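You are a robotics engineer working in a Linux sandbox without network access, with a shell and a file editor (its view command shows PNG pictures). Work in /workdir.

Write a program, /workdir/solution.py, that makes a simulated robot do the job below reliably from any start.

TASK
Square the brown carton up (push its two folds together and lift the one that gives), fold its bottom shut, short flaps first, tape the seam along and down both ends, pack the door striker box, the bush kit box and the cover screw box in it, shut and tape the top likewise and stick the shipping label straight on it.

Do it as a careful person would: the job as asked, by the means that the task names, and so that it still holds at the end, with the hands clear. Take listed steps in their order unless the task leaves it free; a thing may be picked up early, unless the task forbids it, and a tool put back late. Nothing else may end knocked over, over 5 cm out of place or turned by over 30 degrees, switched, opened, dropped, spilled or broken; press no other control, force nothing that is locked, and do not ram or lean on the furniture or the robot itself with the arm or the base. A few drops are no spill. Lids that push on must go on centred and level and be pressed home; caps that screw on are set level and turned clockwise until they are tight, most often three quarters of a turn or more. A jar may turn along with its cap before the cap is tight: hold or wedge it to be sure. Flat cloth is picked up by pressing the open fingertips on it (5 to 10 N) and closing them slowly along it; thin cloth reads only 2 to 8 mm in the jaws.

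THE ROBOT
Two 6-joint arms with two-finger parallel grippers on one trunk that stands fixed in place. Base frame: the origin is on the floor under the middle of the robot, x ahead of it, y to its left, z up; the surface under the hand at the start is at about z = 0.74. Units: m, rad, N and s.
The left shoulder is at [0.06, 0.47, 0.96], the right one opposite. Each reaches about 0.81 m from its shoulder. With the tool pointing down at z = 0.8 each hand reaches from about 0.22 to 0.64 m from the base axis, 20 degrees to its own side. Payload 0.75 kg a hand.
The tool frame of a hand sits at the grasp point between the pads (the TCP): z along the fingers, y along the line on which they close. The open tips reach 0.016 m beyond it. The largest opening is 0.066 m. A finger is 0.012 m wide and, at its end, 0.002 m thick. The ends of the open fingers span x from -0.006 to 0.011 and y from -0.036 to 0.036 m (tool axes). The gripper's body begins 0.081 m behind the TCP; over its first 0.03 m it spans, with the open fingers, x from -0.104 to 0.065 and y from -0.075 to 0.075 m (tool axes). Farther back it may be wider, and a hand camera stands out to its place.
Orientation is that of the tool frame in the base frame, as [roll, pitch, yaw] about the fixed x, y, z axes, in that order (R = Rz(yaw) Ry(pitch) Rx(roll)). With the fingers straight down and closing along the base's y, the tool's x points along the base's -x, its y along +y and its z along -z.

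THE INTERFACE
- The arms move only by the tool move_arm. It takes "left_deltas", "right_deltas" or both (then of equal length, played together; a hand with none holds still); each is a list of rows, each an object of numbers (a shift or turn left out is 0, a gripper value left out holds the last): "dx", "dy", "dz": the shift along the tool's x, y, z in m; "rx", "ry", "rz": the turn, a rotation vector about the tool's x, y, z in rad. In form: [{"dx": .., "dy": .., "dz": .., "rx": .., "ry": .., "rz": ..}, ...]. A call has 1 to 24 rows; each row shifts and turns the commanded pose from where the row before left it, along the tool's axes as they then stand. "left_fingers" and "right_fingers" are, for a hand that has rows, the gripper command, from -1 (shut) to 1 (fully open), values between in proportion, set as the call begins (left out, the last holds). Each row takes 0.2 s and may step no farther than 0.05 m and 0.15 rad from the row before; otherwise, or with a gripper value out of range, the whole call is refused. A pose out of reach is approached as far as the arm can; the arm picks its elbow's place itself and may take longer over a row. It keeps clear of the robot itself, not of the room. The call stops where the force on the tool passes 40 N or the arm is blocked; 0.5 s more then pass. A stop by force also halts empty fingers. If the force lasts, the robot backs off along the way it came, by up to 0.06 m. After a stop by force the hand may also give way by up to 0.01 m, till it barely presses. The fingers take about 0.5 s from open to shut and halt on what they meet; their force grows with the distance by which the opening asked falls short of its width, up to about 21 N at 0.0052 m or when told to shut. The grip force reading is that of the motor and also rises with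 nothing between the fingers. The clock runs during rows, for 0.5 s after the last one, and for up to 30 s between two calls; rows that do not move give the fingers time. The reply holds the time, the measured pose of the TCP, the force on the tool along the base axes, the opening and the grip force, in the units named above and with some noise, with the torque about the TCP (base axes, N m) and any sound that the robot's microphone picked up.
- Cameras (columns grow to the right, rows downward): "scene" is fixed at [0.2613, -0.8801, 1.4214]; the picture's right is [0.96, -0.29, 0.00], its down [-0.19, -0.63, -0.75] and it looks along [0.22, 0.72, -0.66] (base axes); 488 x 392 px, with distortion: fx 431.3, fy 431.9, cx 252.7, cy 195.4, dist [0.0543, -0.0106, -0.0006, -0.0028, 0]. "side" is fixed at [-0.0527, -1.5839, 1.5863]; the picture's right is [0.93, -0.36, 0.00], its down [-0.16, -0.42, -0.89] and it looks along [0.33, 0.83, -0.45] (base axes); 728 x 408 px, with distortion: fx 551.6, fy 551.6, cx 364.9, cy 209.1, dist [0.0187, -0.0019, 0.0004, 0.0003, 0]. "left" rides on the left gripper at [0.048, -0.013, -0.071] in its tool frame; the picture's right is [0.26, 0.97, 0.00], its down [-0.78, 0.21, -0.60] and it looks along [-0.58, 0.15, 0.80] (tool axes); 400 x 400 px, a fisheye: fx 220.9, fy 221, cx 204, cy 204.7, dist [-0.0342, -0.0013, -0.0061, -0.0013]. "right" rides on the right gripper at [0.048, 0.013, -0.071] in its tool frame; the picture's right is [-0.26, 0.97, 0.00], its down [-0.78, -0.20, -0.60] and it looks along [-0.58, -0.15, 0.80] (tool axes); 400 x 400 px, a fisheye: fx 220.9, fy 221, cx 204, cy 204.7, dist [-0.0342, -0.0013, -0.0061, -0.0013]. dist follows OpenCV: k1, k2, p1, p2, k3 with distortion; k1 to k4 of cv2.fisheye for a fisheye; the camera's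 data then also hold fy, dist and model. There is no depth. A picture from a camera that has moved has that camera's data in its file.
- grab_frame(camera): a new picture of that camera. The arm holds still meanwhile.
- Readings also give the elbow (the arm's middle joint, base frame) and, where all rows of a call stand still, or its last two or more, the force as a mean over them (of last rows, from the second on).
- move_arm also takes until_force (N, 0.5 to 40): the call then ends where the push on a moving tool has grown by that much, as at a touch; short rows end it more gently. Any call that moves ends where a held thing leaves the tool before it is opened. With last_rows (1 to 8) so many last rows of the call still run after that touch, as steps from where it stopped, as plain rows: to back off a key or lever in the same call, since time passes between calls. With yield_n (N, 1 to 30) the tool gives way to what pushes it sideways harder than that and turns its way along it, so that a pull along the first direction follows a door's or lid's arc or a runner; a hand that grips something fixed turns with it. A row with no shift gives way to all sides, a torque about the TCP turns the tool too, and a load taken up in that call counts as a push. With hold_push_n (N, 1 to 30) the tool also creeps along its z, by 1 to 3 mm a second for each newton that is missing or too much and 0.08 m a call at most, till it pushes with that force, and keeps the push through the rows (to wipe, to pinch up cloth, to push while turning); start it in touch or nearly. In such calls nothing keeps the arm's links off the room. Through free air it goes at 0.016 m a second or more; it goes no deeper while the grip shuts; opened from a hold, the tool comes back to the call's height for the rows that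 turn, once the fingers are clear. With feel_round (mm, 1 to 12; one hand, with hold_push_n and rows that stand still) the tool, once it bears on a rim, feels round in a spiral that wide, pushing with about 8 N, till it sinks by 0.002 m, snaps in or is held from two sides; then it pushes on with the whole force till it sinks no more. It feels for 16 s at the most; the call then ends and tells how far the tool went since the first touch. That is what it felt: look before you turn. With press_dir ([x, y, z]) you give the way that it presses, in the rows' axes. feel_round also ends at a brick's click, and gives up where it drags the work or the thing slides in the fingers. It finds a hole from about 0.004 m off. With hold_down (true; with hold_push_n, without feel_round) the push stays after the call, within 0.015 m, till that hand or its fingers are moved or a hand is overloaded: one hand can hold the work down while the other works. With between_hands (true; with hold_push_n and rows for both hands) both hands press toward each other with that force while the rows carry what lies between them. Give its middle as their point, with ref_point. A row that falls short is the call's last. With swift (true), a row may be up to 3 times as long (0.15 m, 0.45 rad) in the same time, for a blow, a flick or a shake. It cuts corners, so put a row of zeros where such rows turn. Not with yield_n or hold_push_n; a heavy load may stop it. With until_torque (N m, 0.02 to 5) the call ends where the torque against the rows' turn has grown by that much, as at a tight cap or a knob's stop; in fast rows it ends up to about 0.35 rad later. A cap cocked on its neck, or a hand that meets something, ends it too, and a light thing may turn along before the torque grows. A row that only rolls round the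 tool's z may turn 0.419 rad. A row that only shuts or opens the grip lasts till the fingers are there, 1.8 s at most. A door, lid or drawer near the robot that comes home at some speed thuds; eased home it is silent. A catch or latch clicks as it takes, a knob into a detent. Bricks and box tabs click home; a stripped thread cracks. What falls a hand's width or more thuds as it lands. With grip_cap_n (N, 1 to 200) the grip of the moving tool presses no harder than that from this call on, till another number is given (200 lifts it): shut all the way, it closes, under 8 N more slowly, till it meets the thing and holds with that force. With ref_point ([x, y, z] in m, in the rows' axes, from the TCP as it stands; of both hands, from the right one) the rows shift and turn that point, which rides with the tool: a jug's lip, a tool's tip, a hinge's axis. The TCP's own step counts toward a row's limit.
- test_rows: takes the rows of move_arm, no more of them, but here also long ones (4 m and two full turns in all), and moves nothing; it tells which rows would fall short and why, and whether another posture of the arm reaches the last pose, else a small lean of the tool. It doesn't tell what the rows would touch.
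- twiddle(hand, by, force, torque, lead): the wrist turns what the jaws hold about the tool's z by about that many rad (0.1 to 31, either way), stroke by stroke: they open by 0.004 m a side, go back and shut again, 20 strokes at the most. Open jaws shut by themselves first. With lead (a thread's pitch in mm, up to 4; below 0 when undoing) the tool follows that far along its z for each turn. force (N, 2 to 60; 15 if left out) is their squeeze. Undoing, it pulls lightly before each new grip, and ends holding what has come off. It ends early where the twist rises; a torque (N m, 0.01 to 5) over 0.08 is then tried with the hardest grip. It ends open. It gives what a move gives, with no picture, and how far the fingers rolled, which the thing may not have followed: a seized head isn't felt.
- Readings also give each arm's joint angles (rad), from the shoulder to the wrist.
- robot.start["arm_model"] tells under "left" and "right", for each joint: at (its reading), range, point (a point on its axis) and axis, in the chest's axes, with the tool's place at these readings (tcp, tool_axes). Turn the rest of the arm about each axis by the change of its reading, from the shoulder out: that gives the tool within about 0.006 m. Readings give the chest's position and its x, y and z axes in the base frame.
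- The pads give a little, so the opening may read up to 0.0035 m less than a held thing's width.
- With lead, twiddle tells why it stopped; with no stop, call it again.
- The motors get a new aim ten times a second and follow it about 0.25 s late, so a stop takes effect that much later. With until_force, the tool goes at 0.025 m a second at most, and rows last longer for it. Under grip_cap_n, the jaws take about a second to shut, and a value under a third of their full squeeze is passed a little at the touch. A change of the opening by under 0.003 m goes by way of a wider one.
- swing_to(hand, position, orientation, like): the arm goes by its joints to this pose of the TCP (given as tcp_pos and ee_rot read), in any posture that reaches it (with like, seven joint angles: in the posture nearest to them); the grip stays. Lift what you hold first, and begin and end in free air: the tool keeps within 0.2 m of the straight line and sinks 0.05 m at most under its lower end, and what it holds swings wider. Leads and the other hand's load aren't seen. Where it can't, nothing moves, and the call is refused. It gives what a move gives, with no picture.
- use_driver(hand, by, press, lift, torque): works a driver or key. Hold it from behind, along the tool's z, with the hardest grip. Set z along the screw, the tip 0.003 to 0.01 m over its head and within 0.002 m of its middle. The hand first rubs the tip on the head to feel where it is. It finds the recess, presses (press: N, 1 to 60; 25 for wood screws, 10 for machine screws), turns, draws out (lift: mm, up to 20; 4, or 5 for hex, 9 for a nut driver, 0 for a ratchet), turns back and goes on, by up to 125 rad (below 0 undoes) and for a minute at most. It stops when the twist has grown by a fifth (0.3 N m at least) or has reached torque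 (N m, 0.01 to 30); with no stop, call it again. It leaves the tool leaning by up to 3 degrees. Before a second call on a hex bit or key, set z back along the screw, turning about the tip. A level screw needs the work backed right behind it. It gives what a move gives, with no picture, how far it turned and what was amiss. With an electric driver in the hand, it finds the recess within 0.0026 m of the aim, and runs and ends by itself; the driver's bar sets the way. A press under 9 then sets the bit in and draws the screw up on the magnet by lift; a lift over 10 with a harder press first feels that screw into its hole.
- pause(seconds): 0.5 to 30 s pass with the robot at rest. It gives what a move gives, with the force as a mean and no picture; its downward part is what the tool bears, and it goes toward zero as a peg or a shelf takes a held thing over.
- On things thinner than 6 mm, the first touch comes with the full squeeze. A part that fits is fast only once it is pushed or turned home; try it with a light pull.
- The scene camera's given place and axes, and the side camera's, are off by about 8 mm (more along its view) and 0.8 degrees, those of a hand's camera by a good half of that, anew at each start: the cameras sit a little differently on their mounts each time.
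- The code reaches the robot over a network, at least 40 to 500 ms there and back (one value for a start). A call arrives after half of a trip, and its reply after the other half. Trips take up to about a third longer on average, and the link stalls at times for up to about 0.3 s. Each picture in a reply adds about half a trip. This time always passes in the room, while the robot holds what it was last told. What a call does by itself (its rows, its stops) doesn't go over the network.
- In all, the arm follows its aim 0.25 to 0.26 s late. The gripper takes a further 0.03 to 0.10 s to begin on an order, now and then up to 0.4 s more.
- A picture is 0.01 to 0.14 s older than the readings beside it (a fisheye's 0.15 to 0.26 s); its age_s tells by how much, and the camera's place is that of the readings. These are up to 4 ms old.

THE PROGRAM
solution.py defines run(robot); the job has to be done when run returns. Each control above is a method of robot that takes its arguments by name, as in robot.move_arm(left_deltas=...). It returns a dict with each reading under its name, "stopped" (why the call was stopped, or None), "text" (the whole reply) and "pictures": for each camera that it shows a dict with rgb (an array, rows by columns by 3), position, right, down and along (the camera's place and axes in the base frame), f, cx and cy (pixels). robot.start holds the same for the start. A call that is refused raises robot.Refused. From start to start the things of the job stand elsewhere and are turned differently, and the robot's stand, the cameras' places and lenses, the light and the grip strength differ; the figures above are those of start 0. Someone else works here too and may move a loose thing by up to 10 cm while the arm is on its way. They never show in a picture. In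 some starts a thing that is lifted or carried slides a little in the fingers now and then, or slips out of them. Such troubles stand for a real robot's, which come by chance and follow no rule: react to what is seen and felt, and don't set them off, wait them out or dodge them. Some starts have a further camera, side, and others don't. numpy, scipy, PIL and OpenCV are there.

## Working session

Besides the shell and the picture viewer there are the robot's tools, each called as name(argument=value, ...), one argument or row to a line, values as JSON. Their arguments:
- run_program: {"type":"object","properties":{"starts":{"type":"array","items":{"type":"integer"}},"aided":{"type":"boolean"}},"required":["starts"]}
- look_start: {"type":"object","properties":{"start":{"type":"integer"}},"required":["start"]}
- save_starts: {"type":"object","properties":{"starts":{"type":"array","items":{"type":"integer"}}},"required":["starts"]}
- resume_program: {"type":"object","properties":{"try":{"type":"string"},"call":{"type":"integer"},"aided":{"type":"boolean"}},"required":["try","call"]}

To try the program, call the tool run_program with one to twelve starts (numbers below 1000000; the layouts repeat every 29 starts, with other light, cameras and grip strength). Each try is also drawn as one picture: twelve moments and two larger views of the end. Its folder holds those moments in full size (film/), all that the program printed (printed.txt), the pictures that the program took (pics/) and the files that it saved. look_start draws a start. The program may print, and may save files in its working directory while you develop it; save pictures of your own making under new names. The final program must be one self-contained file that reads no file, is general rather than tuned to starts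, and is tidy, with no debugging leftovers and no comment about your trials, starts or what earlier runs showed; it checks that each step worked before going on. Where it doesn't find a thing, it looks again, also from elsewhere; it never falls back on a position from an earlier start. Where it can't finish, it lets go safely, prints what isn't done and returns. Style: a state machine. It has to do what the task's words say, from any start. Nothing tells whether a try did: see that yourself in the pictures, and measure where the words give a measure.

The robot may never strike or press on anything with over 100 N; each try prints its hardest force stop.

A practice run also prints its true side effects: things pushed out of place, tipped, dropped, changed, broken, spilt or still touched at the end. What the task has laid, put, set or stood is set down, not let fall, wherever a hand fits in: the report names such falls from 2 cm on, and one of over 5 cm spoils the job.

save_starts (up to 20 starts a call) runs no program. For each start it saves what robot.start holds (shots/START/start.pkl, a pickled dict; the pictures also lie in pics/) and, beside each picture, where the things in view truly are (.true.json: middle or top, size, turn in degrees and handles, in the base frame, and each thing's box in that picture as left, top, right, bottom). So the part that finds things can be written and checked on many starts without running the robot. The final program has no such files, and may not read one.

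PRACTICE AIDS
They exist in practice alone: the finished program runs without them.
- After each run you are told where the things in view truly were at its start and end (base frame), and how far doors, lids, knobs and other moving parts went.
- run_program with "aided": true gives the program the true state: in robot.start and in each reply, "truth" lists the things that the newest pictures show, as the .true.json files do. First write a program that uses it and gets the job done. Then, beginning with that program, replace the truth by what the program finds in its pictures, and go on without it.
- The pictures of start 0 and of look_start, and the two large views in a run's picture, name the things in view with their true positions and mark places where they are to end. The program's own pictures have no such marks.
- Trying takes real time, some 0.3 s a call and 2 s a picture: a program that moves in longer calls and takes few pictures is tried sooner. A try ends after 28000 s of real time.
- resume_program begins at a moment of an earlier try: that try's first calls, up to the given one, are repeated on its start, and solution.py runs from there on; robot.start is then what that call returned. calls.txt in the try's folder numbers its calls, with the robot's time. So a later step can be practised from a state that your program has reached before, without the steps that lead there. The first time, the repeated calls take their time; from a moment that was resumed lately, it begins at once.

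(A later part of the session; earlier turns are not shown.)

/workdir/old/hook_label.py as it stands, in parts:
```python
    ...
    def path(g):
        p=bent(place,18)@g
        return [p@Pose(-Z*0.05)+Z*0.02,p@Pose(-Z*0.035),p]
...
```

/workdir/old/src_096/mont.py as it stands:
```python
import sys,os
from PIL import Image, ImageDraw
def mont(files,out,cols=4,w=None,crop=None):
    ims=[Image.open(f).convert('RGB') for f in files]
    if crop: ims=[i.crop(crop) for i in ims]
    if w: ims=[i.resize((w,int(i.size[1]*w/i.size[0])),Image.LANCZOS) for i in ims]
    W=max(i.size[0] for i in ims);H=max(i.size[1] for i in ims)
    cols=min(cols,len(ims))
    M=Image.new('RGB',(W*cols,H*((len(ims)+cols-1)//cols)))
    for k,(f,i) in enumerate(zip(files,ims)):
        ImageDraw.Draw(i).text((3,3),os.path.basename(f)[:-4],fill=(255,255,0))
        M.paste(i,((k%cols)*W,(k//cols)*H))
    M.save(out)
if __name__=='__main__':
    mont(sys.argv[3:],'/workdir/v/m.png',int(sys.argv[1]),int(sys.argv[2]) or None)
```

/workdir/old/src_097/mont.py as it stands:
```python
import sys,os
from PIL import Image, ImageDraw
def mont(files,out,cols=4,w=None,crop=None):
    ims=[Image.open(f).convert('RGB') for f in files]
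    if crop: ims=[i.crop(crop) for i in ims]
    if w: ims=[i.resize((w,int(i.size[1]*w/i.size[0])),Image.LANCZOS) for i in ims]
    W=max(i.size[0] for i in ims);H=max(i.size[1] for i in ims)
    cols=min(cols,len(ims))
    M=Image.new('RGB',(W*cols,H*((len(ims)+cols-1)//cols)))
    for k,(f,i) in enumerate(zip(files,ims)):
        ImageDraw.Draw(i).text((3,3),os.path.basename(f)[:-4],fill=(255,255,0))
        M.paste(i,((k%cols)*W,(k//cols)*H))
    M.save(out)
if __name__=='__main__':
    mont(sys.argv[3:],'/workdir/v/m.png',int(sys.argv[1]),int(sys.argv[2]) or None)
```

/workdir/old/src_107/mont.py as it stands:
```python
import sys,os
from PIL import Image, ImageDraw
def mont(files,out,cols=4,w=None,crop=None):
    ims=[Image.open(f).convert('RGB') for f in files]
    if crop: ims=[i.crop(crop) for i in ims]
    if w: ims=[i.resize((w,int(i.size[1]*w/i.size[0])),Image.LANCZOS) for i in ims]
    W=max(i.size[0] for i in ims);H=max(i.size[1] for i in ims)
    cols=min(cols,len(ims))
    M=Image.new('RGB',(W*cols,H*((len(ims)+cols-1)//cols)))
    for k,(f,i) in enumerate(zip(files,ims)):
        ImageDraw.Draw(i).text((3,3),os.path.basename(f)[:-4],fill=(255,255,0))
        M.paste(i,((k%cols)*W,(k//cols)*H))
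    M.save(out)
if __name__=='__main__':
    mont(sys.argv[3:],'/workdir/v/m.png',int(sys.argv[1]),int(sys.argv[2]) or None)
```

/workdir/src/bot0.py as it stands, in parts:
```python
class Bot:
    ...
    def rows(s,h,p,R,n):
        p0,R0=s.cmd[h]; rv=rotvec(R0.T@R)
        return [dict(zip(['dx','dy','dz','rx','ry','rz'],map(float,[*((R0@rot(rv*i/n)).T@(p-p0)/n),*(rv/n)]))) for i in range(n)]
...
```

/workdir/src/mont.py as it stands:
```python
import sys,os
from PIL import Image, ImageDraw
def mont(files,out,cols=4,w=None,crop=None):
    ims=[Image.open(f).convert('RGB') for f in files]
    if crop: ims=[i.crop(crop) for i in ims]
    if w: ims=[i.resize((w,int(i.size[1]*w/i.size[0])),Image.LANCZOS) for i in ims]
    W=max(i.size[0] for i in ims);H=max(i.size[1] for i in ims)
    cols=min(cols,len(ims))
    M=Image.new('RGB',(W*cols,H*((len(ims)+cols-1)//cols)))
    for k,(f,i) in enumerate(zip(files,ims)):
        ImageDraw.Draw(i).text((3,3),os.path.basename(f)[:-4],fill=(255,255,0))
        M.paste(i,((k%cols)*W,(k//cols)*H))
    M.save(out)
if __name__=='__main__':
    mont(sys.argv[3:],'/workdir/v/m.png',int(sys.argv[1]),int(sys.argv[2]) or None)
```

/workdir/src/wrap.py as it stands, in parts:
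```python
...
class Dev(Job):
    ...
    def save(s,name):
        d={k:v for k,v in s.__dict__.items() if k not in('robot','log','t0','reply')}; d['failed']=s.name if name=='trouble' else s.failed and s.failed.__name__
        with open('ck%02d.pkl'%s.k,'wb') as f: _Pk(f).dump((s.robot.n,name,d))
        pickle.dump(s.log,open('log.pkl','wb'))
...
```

```bash
cd /workdir; ls runs/116_start207 runs/116_start207/film; ls runs/116_start207/pics | grep png | tail -30; cat mont.py
```

```text
runs/116_start207:
calls.txt
film
film.png
pics
printed.txt
solution.py

runs/116_start207/film:
00_0s.png
01_46s.png
02_100s.png
03_172s.png
04_268s.png
05_387s.png
06_512s.png
07_662s.png
08_769s.png
09_888s.png
10_1060s.png
11_1194s.png
451_left.png
455_right.png
456_scene.png
471_left.png
474_right.png
475_scene.png
489_left.png
492_right.png
493_scene.png
526_right.png
527_scene.png
531_right.png
538_right.png
548_right.png
558_right.png
570_right.png
576_right.png
582_left.png
585_right.png
586_scene.png
591_left.png
593_right.png
598_right.png
607_right.png
611_left.png
625_right.png
645_right.png
648_left.png
651_right.png
652_scene.png
#!/usr/bin/env python3
# mont.py COLS HEIGHT files... -> v/m.png
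import sys; from PIL import Image, ImageDraw
c,h=int(sys.argv[1]),int(sys.argv[2]); I=[]
for f in sys.argv[3:]:
    i=Image.open(f).convert('RGB'); i=i.resize((i.width*h//i.height,h),Image.LANCZOS); ImageDraw.Draw(i).text((3,3),f.split('/')[-1][:-4],fill=(255,255,0)); I.append(i)
R=[I[k:k+c] for k in range(0,len(I),c)]; M=Image.new('RGB',(max(sum(i.width for i in r) for r in R),h*len(R)))
for y,r in enumerate(R):
    x=0
    for i in r: M.paste(i,(x,y*h)); x+=i.width
M.save('/workdir/v/m.png')
```

View /workdir/runs/116_start207/film.png

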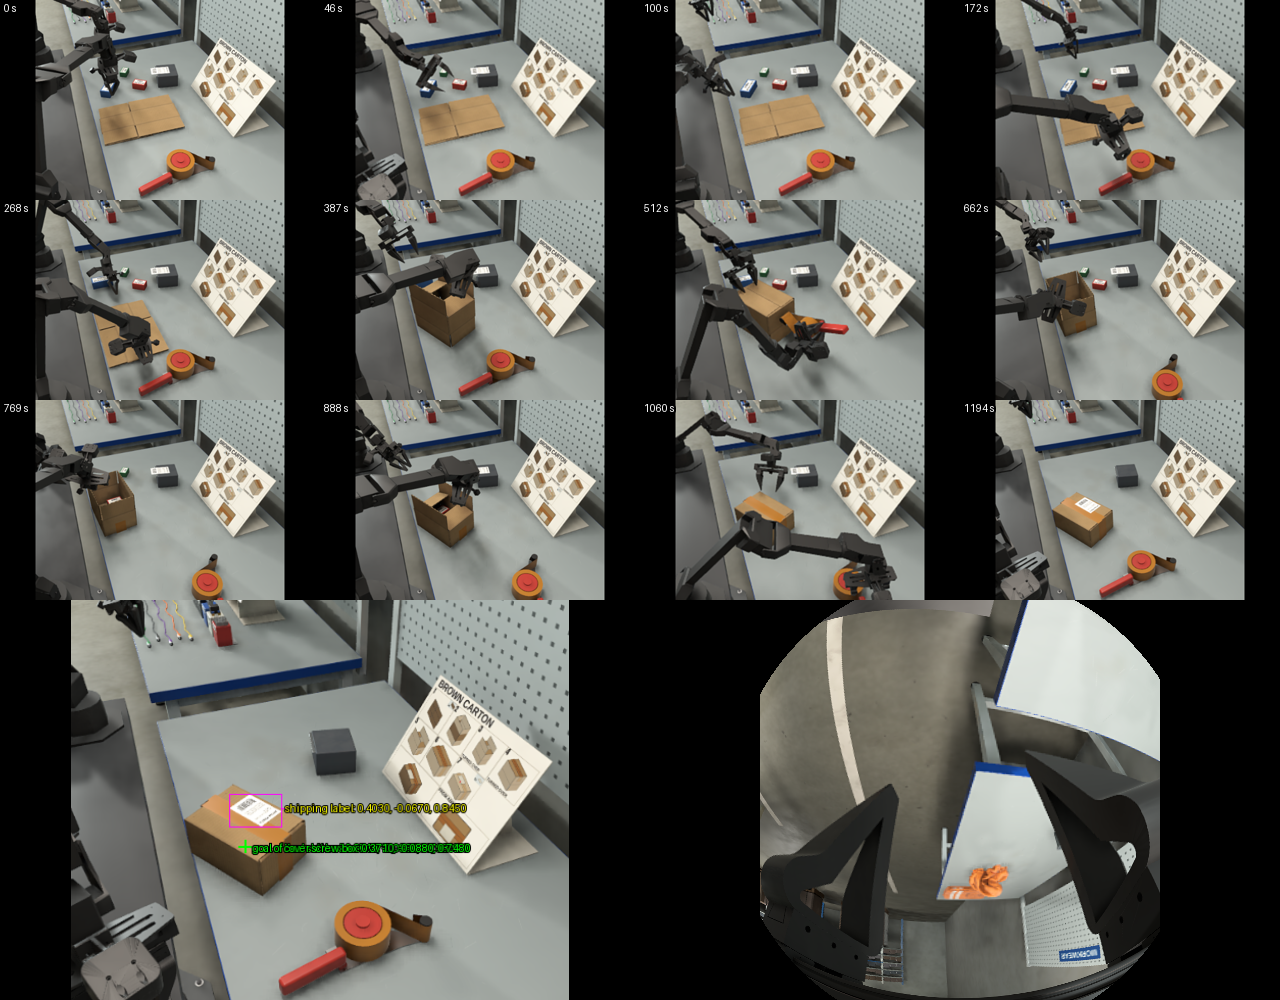

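```bash
cd /workdir && cat > endv.py <<'E'
#!/usr/bin/env python3
# endv.py RUN starts... -> v/e.png : last film frame crop + last left/right pics
import sys,glob
from PIL import Image, ImageDraw
run=sys.argv[1]; S=sys.argv[2:]
H=300; rows=[]
for s in S:
    d=f'runs/{run}_start{s}'
    f=sorted(glob.glob(d+'/film/*.png'))[-1]
    a=Image.open(f).convert('RGB'); w,h=a.size
    a=a.crop((int(w*.15),int(h*.33),int(w*.62),int(h*.85))); a=a.resize((a.width*H//a.height,H),Image.LANCZOS)
    ImageDraw.Draw(a).text((3,3),s,fill=(255,255,0))
    r=[a]
    for c in('left','right'):
        p=sorted(glob.glob(d+f'/pics/*_{c}.png'))[-1]
        r.append(Image.open(p).convert('RGB').resize((H,H),Image.LANCZOS))
    rows.append(r)
W=sum(i.width for i in rows[0]); n=(len(rows)+1)//2
M=Image.new('RGB',(2*W+10,H*n))
for k,r in enumerate(rows):
    x=(k%2)*(W+10)
    for i in r: M.paste(i,(x,(k//2)*H)); x+=i.width
M.save('v/e.png')
E
chmod +x endv.py; ./endv.py 116 207 208 209 210 211 212; cp v/e.png v/e1.png; ./endv.py 116 213 214 215 216 217 218; cp v/e.png v/e2.png; cat tapes.py | head -60
```

```text
#!/usr/bin/env python3
# tapes.py RUN [state]: unrolled strips (near wall | top | far wall) from the pictures after taping
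exec(open('/workdir/src/lab.py').read())
ims=[]
for d in sorted(glob.glob(f'/workdir/runs/{sys.argv[1]}_*')):
    V=[v for v in views(d.split('/')[-1]) if v.log['state'] in sys.argv[2:] or ['check_tape'].count(v.log['state'])]
    G=[]
    for v in V:
        if not G or v.n-G[-1][-1].n>15: G.append([])
        G[-1].append(v)
    for g in G:
        T={k:t for v in g for k,t in v.truth.items()}
        if 'brown carton inside' not in T: continue
        i=T['brown carton inside']; c=i.get('centre') or i.get('top'); up=c[2]>0.85; mid=BOTTOM_UP if up else UPRIGHT
        H=[v for v in g if v.hand]
        f=Fit(H,'brown',lambda v:carton_faces(on_bench(*v[:3])+Z*mid,v[3],np.full(4,np.pi/2),np.full(4,0 if up else np.pi/2)),[c[0],c[1],wrap((T['brown carton']['yaw']+90)*DEG,np.pi),np.pi/2],[.02,.02,.1,.1])
        top=on_bench(*f.values[:3])+Z*(mid+UPRIGHT); s,x=np.meshgrid(np.arange(-.2,.2,.001),np.arange(-.05,.05,.001)); over=np.maximum(np.abs(s)-OUTER_LONG,0)
        P=top(np.dstack([x,np.clip(s,-OUTER_LONG,OUTER_LONG),-over])); N=np.where((over>0)[...,None],np.sign(s)[...,None]*(top.R@Y),Z)
        sc=[((v.pose.p-P)*N).sum(2)/np.linalg.norm(v.pose.p-P,axis=2)**2*v.shows(P.reshape(-1,3)).reshape(s.shape) for v in g]
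        im=np.take_along_axis(np.array([v.sample(v.rgb,P) for v in g]),np.argmax(sc,0)[None,...,None],0)[0].copy()
        cv2.putText(im,d.split('start')[1]+' '+str(g[0].n),(2,12),0,.4,(255,255,255)); im[-1]=0; im[:,-1]=0; ims.append(im)
show(ims,3 if len(ims)>8 else 2)
```

View /workdir/v/e1.png

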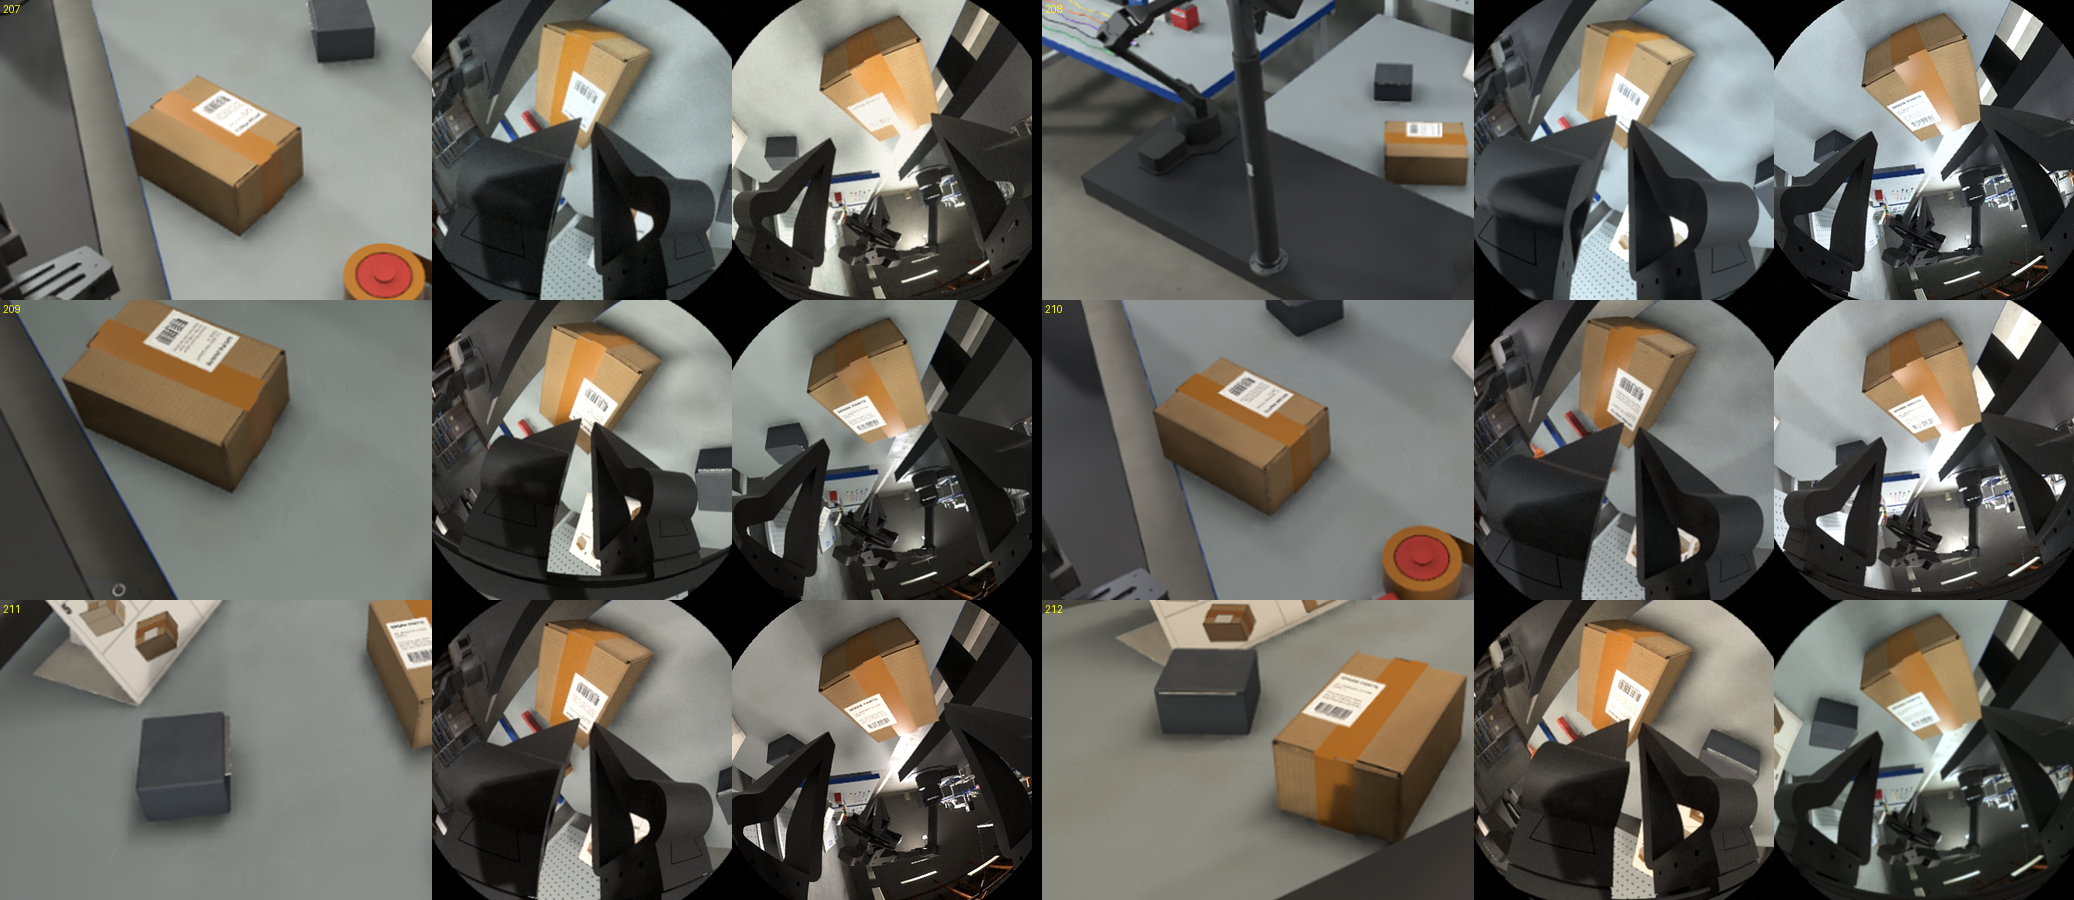

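View /workdir/v/e2.png

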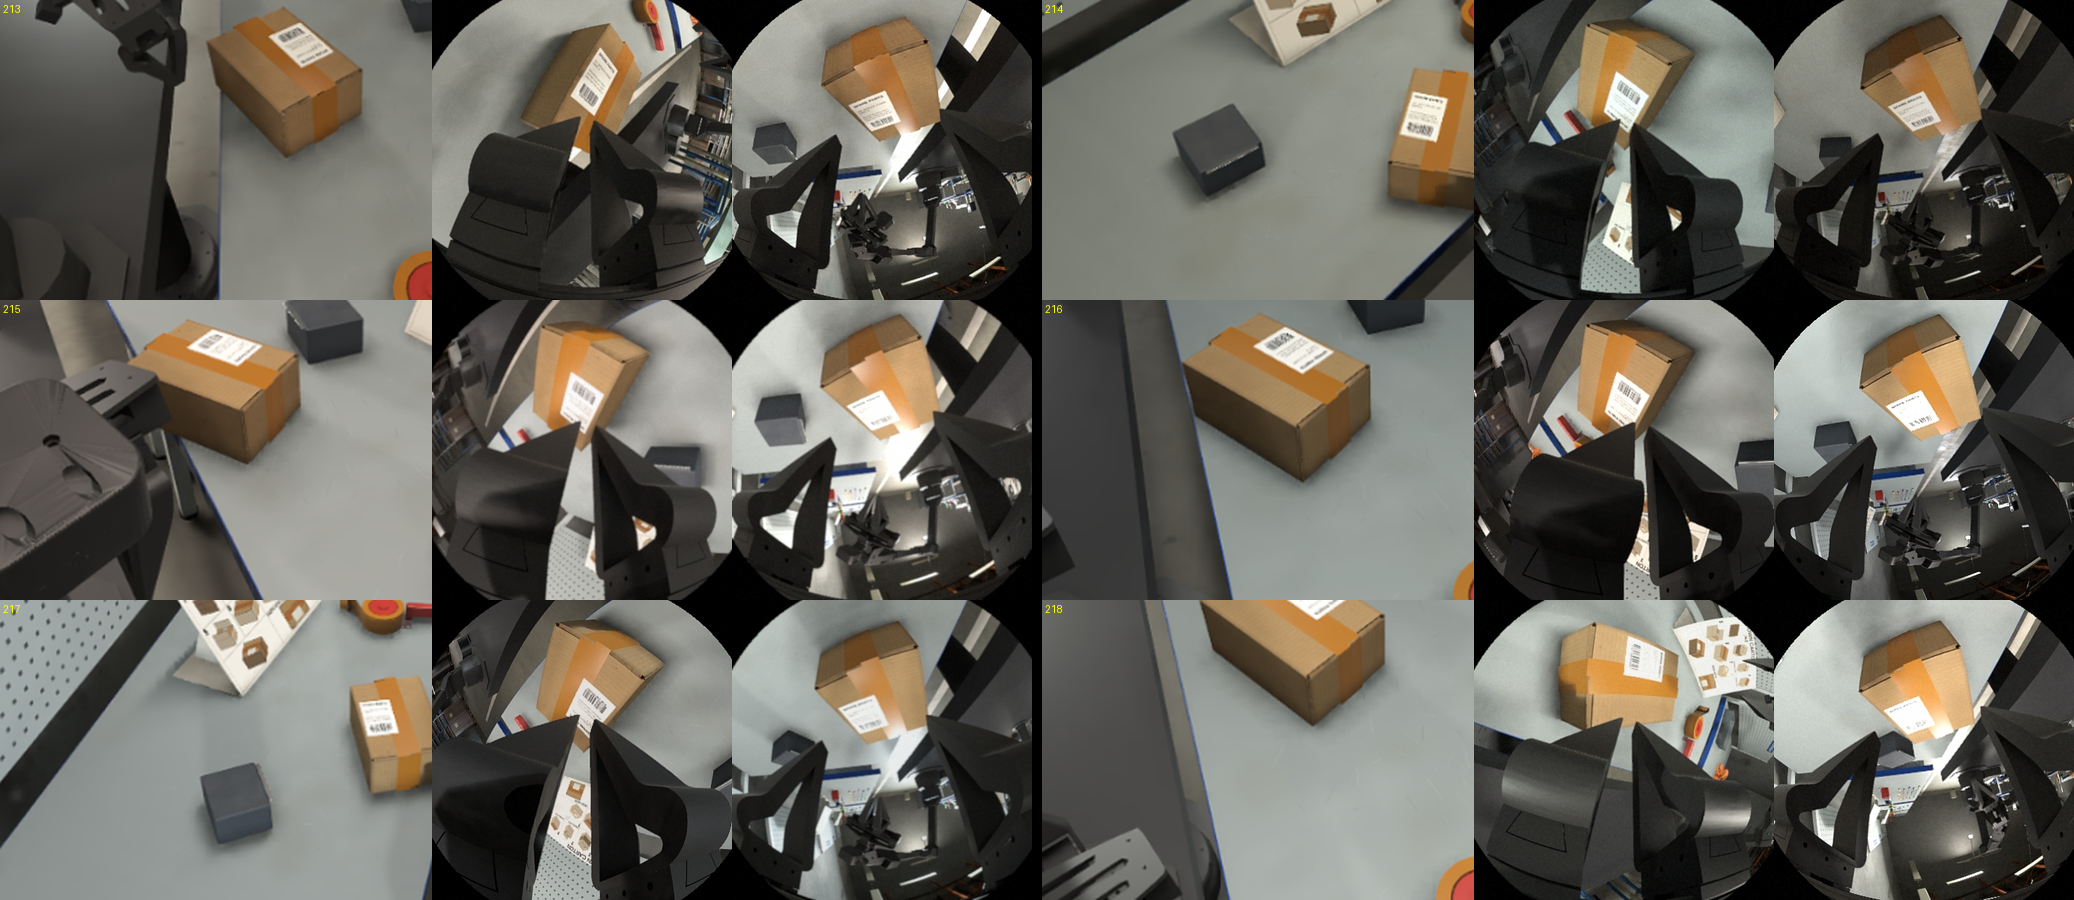

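```bash
cd /workdir && ls runs/116_start207/pics | grep png | tr '\n' ' '; echo; ls runs/116_start209/pics | grep png | tr '\n' ' '; echo; head -c 700 runs/116_start207/pics/648_left.json; echo; grep -n "def check_tape" -A42 solution.py
```

```text
000_left.png 000_right.png 000_scene.png 000_side.png 005_scene.png 009_left.png 012_left.png 016_left.png 020_left.png 027_left.png 034_left.png 041_left.png 049_right.png 053_right.png 057_right.png 064_right.png 069_right.png 074_right.png 079_right.png 084_scene.png 085_side.png 088_right.png 092_left.png 095_left.png 099_left.png 102_left.png 107_left.png 133_left.png 136_right.png 149_left.png 152_right.png 162_left.png 164_right.png 165_scene.png 194_left.png 197_right.png 198_scene.png 211_left.png 214_right.png 215_scene.png 228_left.png 231_right.png 232_scene.png 269_right.png 270_scene.png 275_right.png 283_right.png 287_right.png 296_right.png 307_right.png 317_right.png 330_right.png 336_right.png 341_left.png 344_right.png 345_scene.png 349_left.png 351_right.png 369_left.png 372_right.png 373_scene.png 383_left.png 397_left.png 400_left.png 403_right.png 404_scene.png 409_left.png 422_left.png 426_left.png 429_right.png 430_scene.png 435_left.png 448_left.png 451_left.png 455_right.png 456_scene.png 471_left.png 474_right.png 475_scene.png 489_left.png 492_right.png 493_scene.png 526_right.png 527_scene.png 531_right.png 538_right.png 548_right.png 558_right.png 570_right.png 576_right.png 582_left.png 585_right.png 586_scene.png 591_left.png 593_right.png 598_right.png 607_right.png 611_left.png 625_right.png 645_right.png 648_left.png 651_right.png 652_scene.png 
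000_left.png 000_right.png 000_scene.png 000_side.png 005_scene.png 009_left.png 013_left.png 019_left.png 025_left.png 032_left.png 038_left.png 042_left.png 050_right.png 054_right.png 058_right.png 063_right.png 068_right.png 075_right.png 080_right.png 085_scene.png 086_side.png 089_right.png 093_left.png 096_left.png 100_left.png 103_left.png 108_left.png 130_left.png 134_right.png 144_left.png 146_right.png 147_scene.png 174_left.png 177_right.png 178_scene.png 190_left.png 193_right.png 194_scene.png 206_left.png 209_right.png 210_scene.png 248_right.png 249_scene.png 254_right.png 264_right.png 268_right.png 276_right.png 283_right.png 289_right.png 300_right.png 316_right.png 323_right.png 328_left.png 331_right.png 332_scene.png 336_left.png 338_right.png 355_left.png 358_right.png 359_scene.png 369_left.png 372_left.png 376_left.png 390_left.png 393_left.png 396_right.png 397_scene.png 402_left.png 415_left.png 419_left.png 422_right.png 423_scene.png 428_left.png 444_left.png 447_left.png 450_right.png 451_scene.png 465_left.png 468_right.png 469_scene.png 484_left.png 487_right.png 489_scene.png 523_right.png 524_scene.png 528_right.png 535_right.png 540_right.png 546_right.png 557_right.png 576_right.png 583_right.png 588_left.png 591_right.png 592_scene.png 597_left.png 599_right.png 603_left.png 606_right.png 607_scene.png 619_left.png 622_right.png 623_scene.png 633_left.png 636_right.png 637_scene.png 653_left.png 656_right.png 657_scene.png 663_right.png 664_scene.png 669_right.png 678_right.png 685_right.png 691_right.png 699_right.png 715_right.png 721_right.png 726_left.png 729_right.png 730_scene.png 735_left.png 737_right.png 742_right.png 751_right.png 755_left.png 768_right.png 789_right.png 792_left.png 795_right.png 796_scene.png 
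{"position": [0.3843, 0.145, 1.0315], "right": [0.4765, 0.5894, -0.6524], "down": [0.7978, 0.0219, 0.6027], "along": [0.3695, -0.8076, -0.4597], "f": 220.9, "cx": 204.0, "cy": 204.7, "fy": 221.0, "dist": [-0.0342, -0.0013, -0.0061, -0.0013], "model": "fisheye", "age_s": 0.222}
2284:    def check_tape(self):
2285-        self.go({self.left: self.left.aim.pushing() + Z * 0.05}, 0.06)
2286-        self.grip({self.left: OPEN})
2287-        self.bring_to_station(SHUT, 0.025, 8)
2288-        self.enter(self.each(facing_end, self.top))
2289-        views, leg = [*self.views, *map(self.picture, HANDS)], 0.053 if self.visits['tape_again'] < 2 else 0.034
2290-        lines = [(-0.1 * Y, 0.1 * Y, Z, 0)] + [(end * OUTER_LONG - Z * 0.013, end * OUTER_LONG - Z * leg, end, 0.6) for end in (-Y, Y)]
2291-        seam, near_end, far_end = (taped(views, self.top, *line) for line in lines)
2292-        if near_end and not far_end:        # the ends change places: the tape takes best where the gun begins
2293-            self.note(CARTON, self.places[CARTON] @ Pose(R=rz(np.pi)))
2294-        if not (seam and near_end and far_end):
2295-            print('check_tape: the tape has a gap')
2296-            return self.tape_again if self.visits['tape_again'] < 5 else self.give_up
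2297-        self.flaps_stuck = False
2298-        self.achieve('tape the top' if self.packed else 'tape the bottom')
2299-        return self.put_gun_back if self.packed else self.turn_over
2300-
2301-    def tape_again(self):
2302-        self.bring_to_station(SHUT, 0.015, 4)
2303-        hold = side_hold(self.top)
2304-        self.enter({self.left: [hold + Z * 0.05, hold]}, [CARTON], {self.left: 0.003})
2305-        self.go({self.left: [hold, hold.pushing(-HOLDING * Z)]}, 0.06)
2306-        return self.take_gun
2307-
2308-    def put_gun_back(self):
2309-        self.grip_gun()
2310-        self.slide_gun(back=True)
2311-        if not self.gun_lies_at(self.gun_home):
2312-            raise Trouble('the tape gun is not back in its place')
2313-        self.achieve('put the tape gun back')
2314-        return self.make_room_for_label
2315-
2316-    # ------------------------------------------------------------ packing
2317-
2318-    def turn_over(self):
2319-        """One hand is open and one shut, so that the carton is borne at three points and cannot swing round."""
2320-        end = self.packing_place
2321-        if self.setbacks['turn_over']:
2322-            self.bring_to_station(SHUT, 0.01, 3)
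2323-        self.clamp_along(self.each(turning_over, self.places[CARTON], end, self.turning_height(end)), end, (OPEN, 0.003))
2324-        self.middle, self.opening = UPRIGHT, np.pi - self.opening
2325-        return self.pack
2326-
```

```bash
cd /workdir && cat > chk.py <<'E'
#!/usr/bin/env python3
# chk.py RUN which(first|last|all) starts... -> v/c.png : the two end views of tape checks in a final run
import sys,glob,os
from PIL import Image, ImageDraw
run,which=sys.argv[1:3]; S=sys.argv[3:] or sorted(d.split('start')[1] for d in glob.glob(f'runs/{run}_start*'))
T=[]
for s in S:
    P=sorted(glob.glob(f'runs/{run}_start{s}/pics/*.png'),key=lambda p:int(os.path.basename(p).split('_')[0])); c=[os.path.basename(p).split('_')[1][0:2] for p in P]
    found=[]; k=0
    while k<len(P):
        if c[k:k+6]==['sc']+['ri']*5 and k>30:
            j=k+6
            while j<len(P) and c[j:j+3]!=['sc','le','ri']: j+=1
            while j<len(P) and c[j+3:j+4]==['sc']: j+=3
            if j+2<len(P): found.append((P[j+1],P[j+2]))
            k=j
        k+=1
    if which=='first': found=found[:1]
    if which=='last': found=found[-1:]
    for a,b in found:
        t=Image.new('RGB',(600,250))
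        for n,p in enumerate((a,b)): t.paste(Image.open(p).convert('RGB').crop((80,0,320,200)).resize((300,250),Image.LANCZOS),(300*n,0))
        ImageDraw.Draw(t).text((3,3),s+' '+os.path.basename(a)[:3],fill=(255,255,0)); T.append(t)
M=Image.new('RGB',(3*605,253*((len(T)+2)//3)))
for k,t in enumerate(T): M.paste(t,(605*(k%3),253*(k//3)))
M.save('v/c.png')
E
chmod +x chk.py; ./chk.py 116 first; cp v/c.png v/c1.png; ./chk.py 116 last; cp v/c.png v/c2.png
```

```text
(no output)
```

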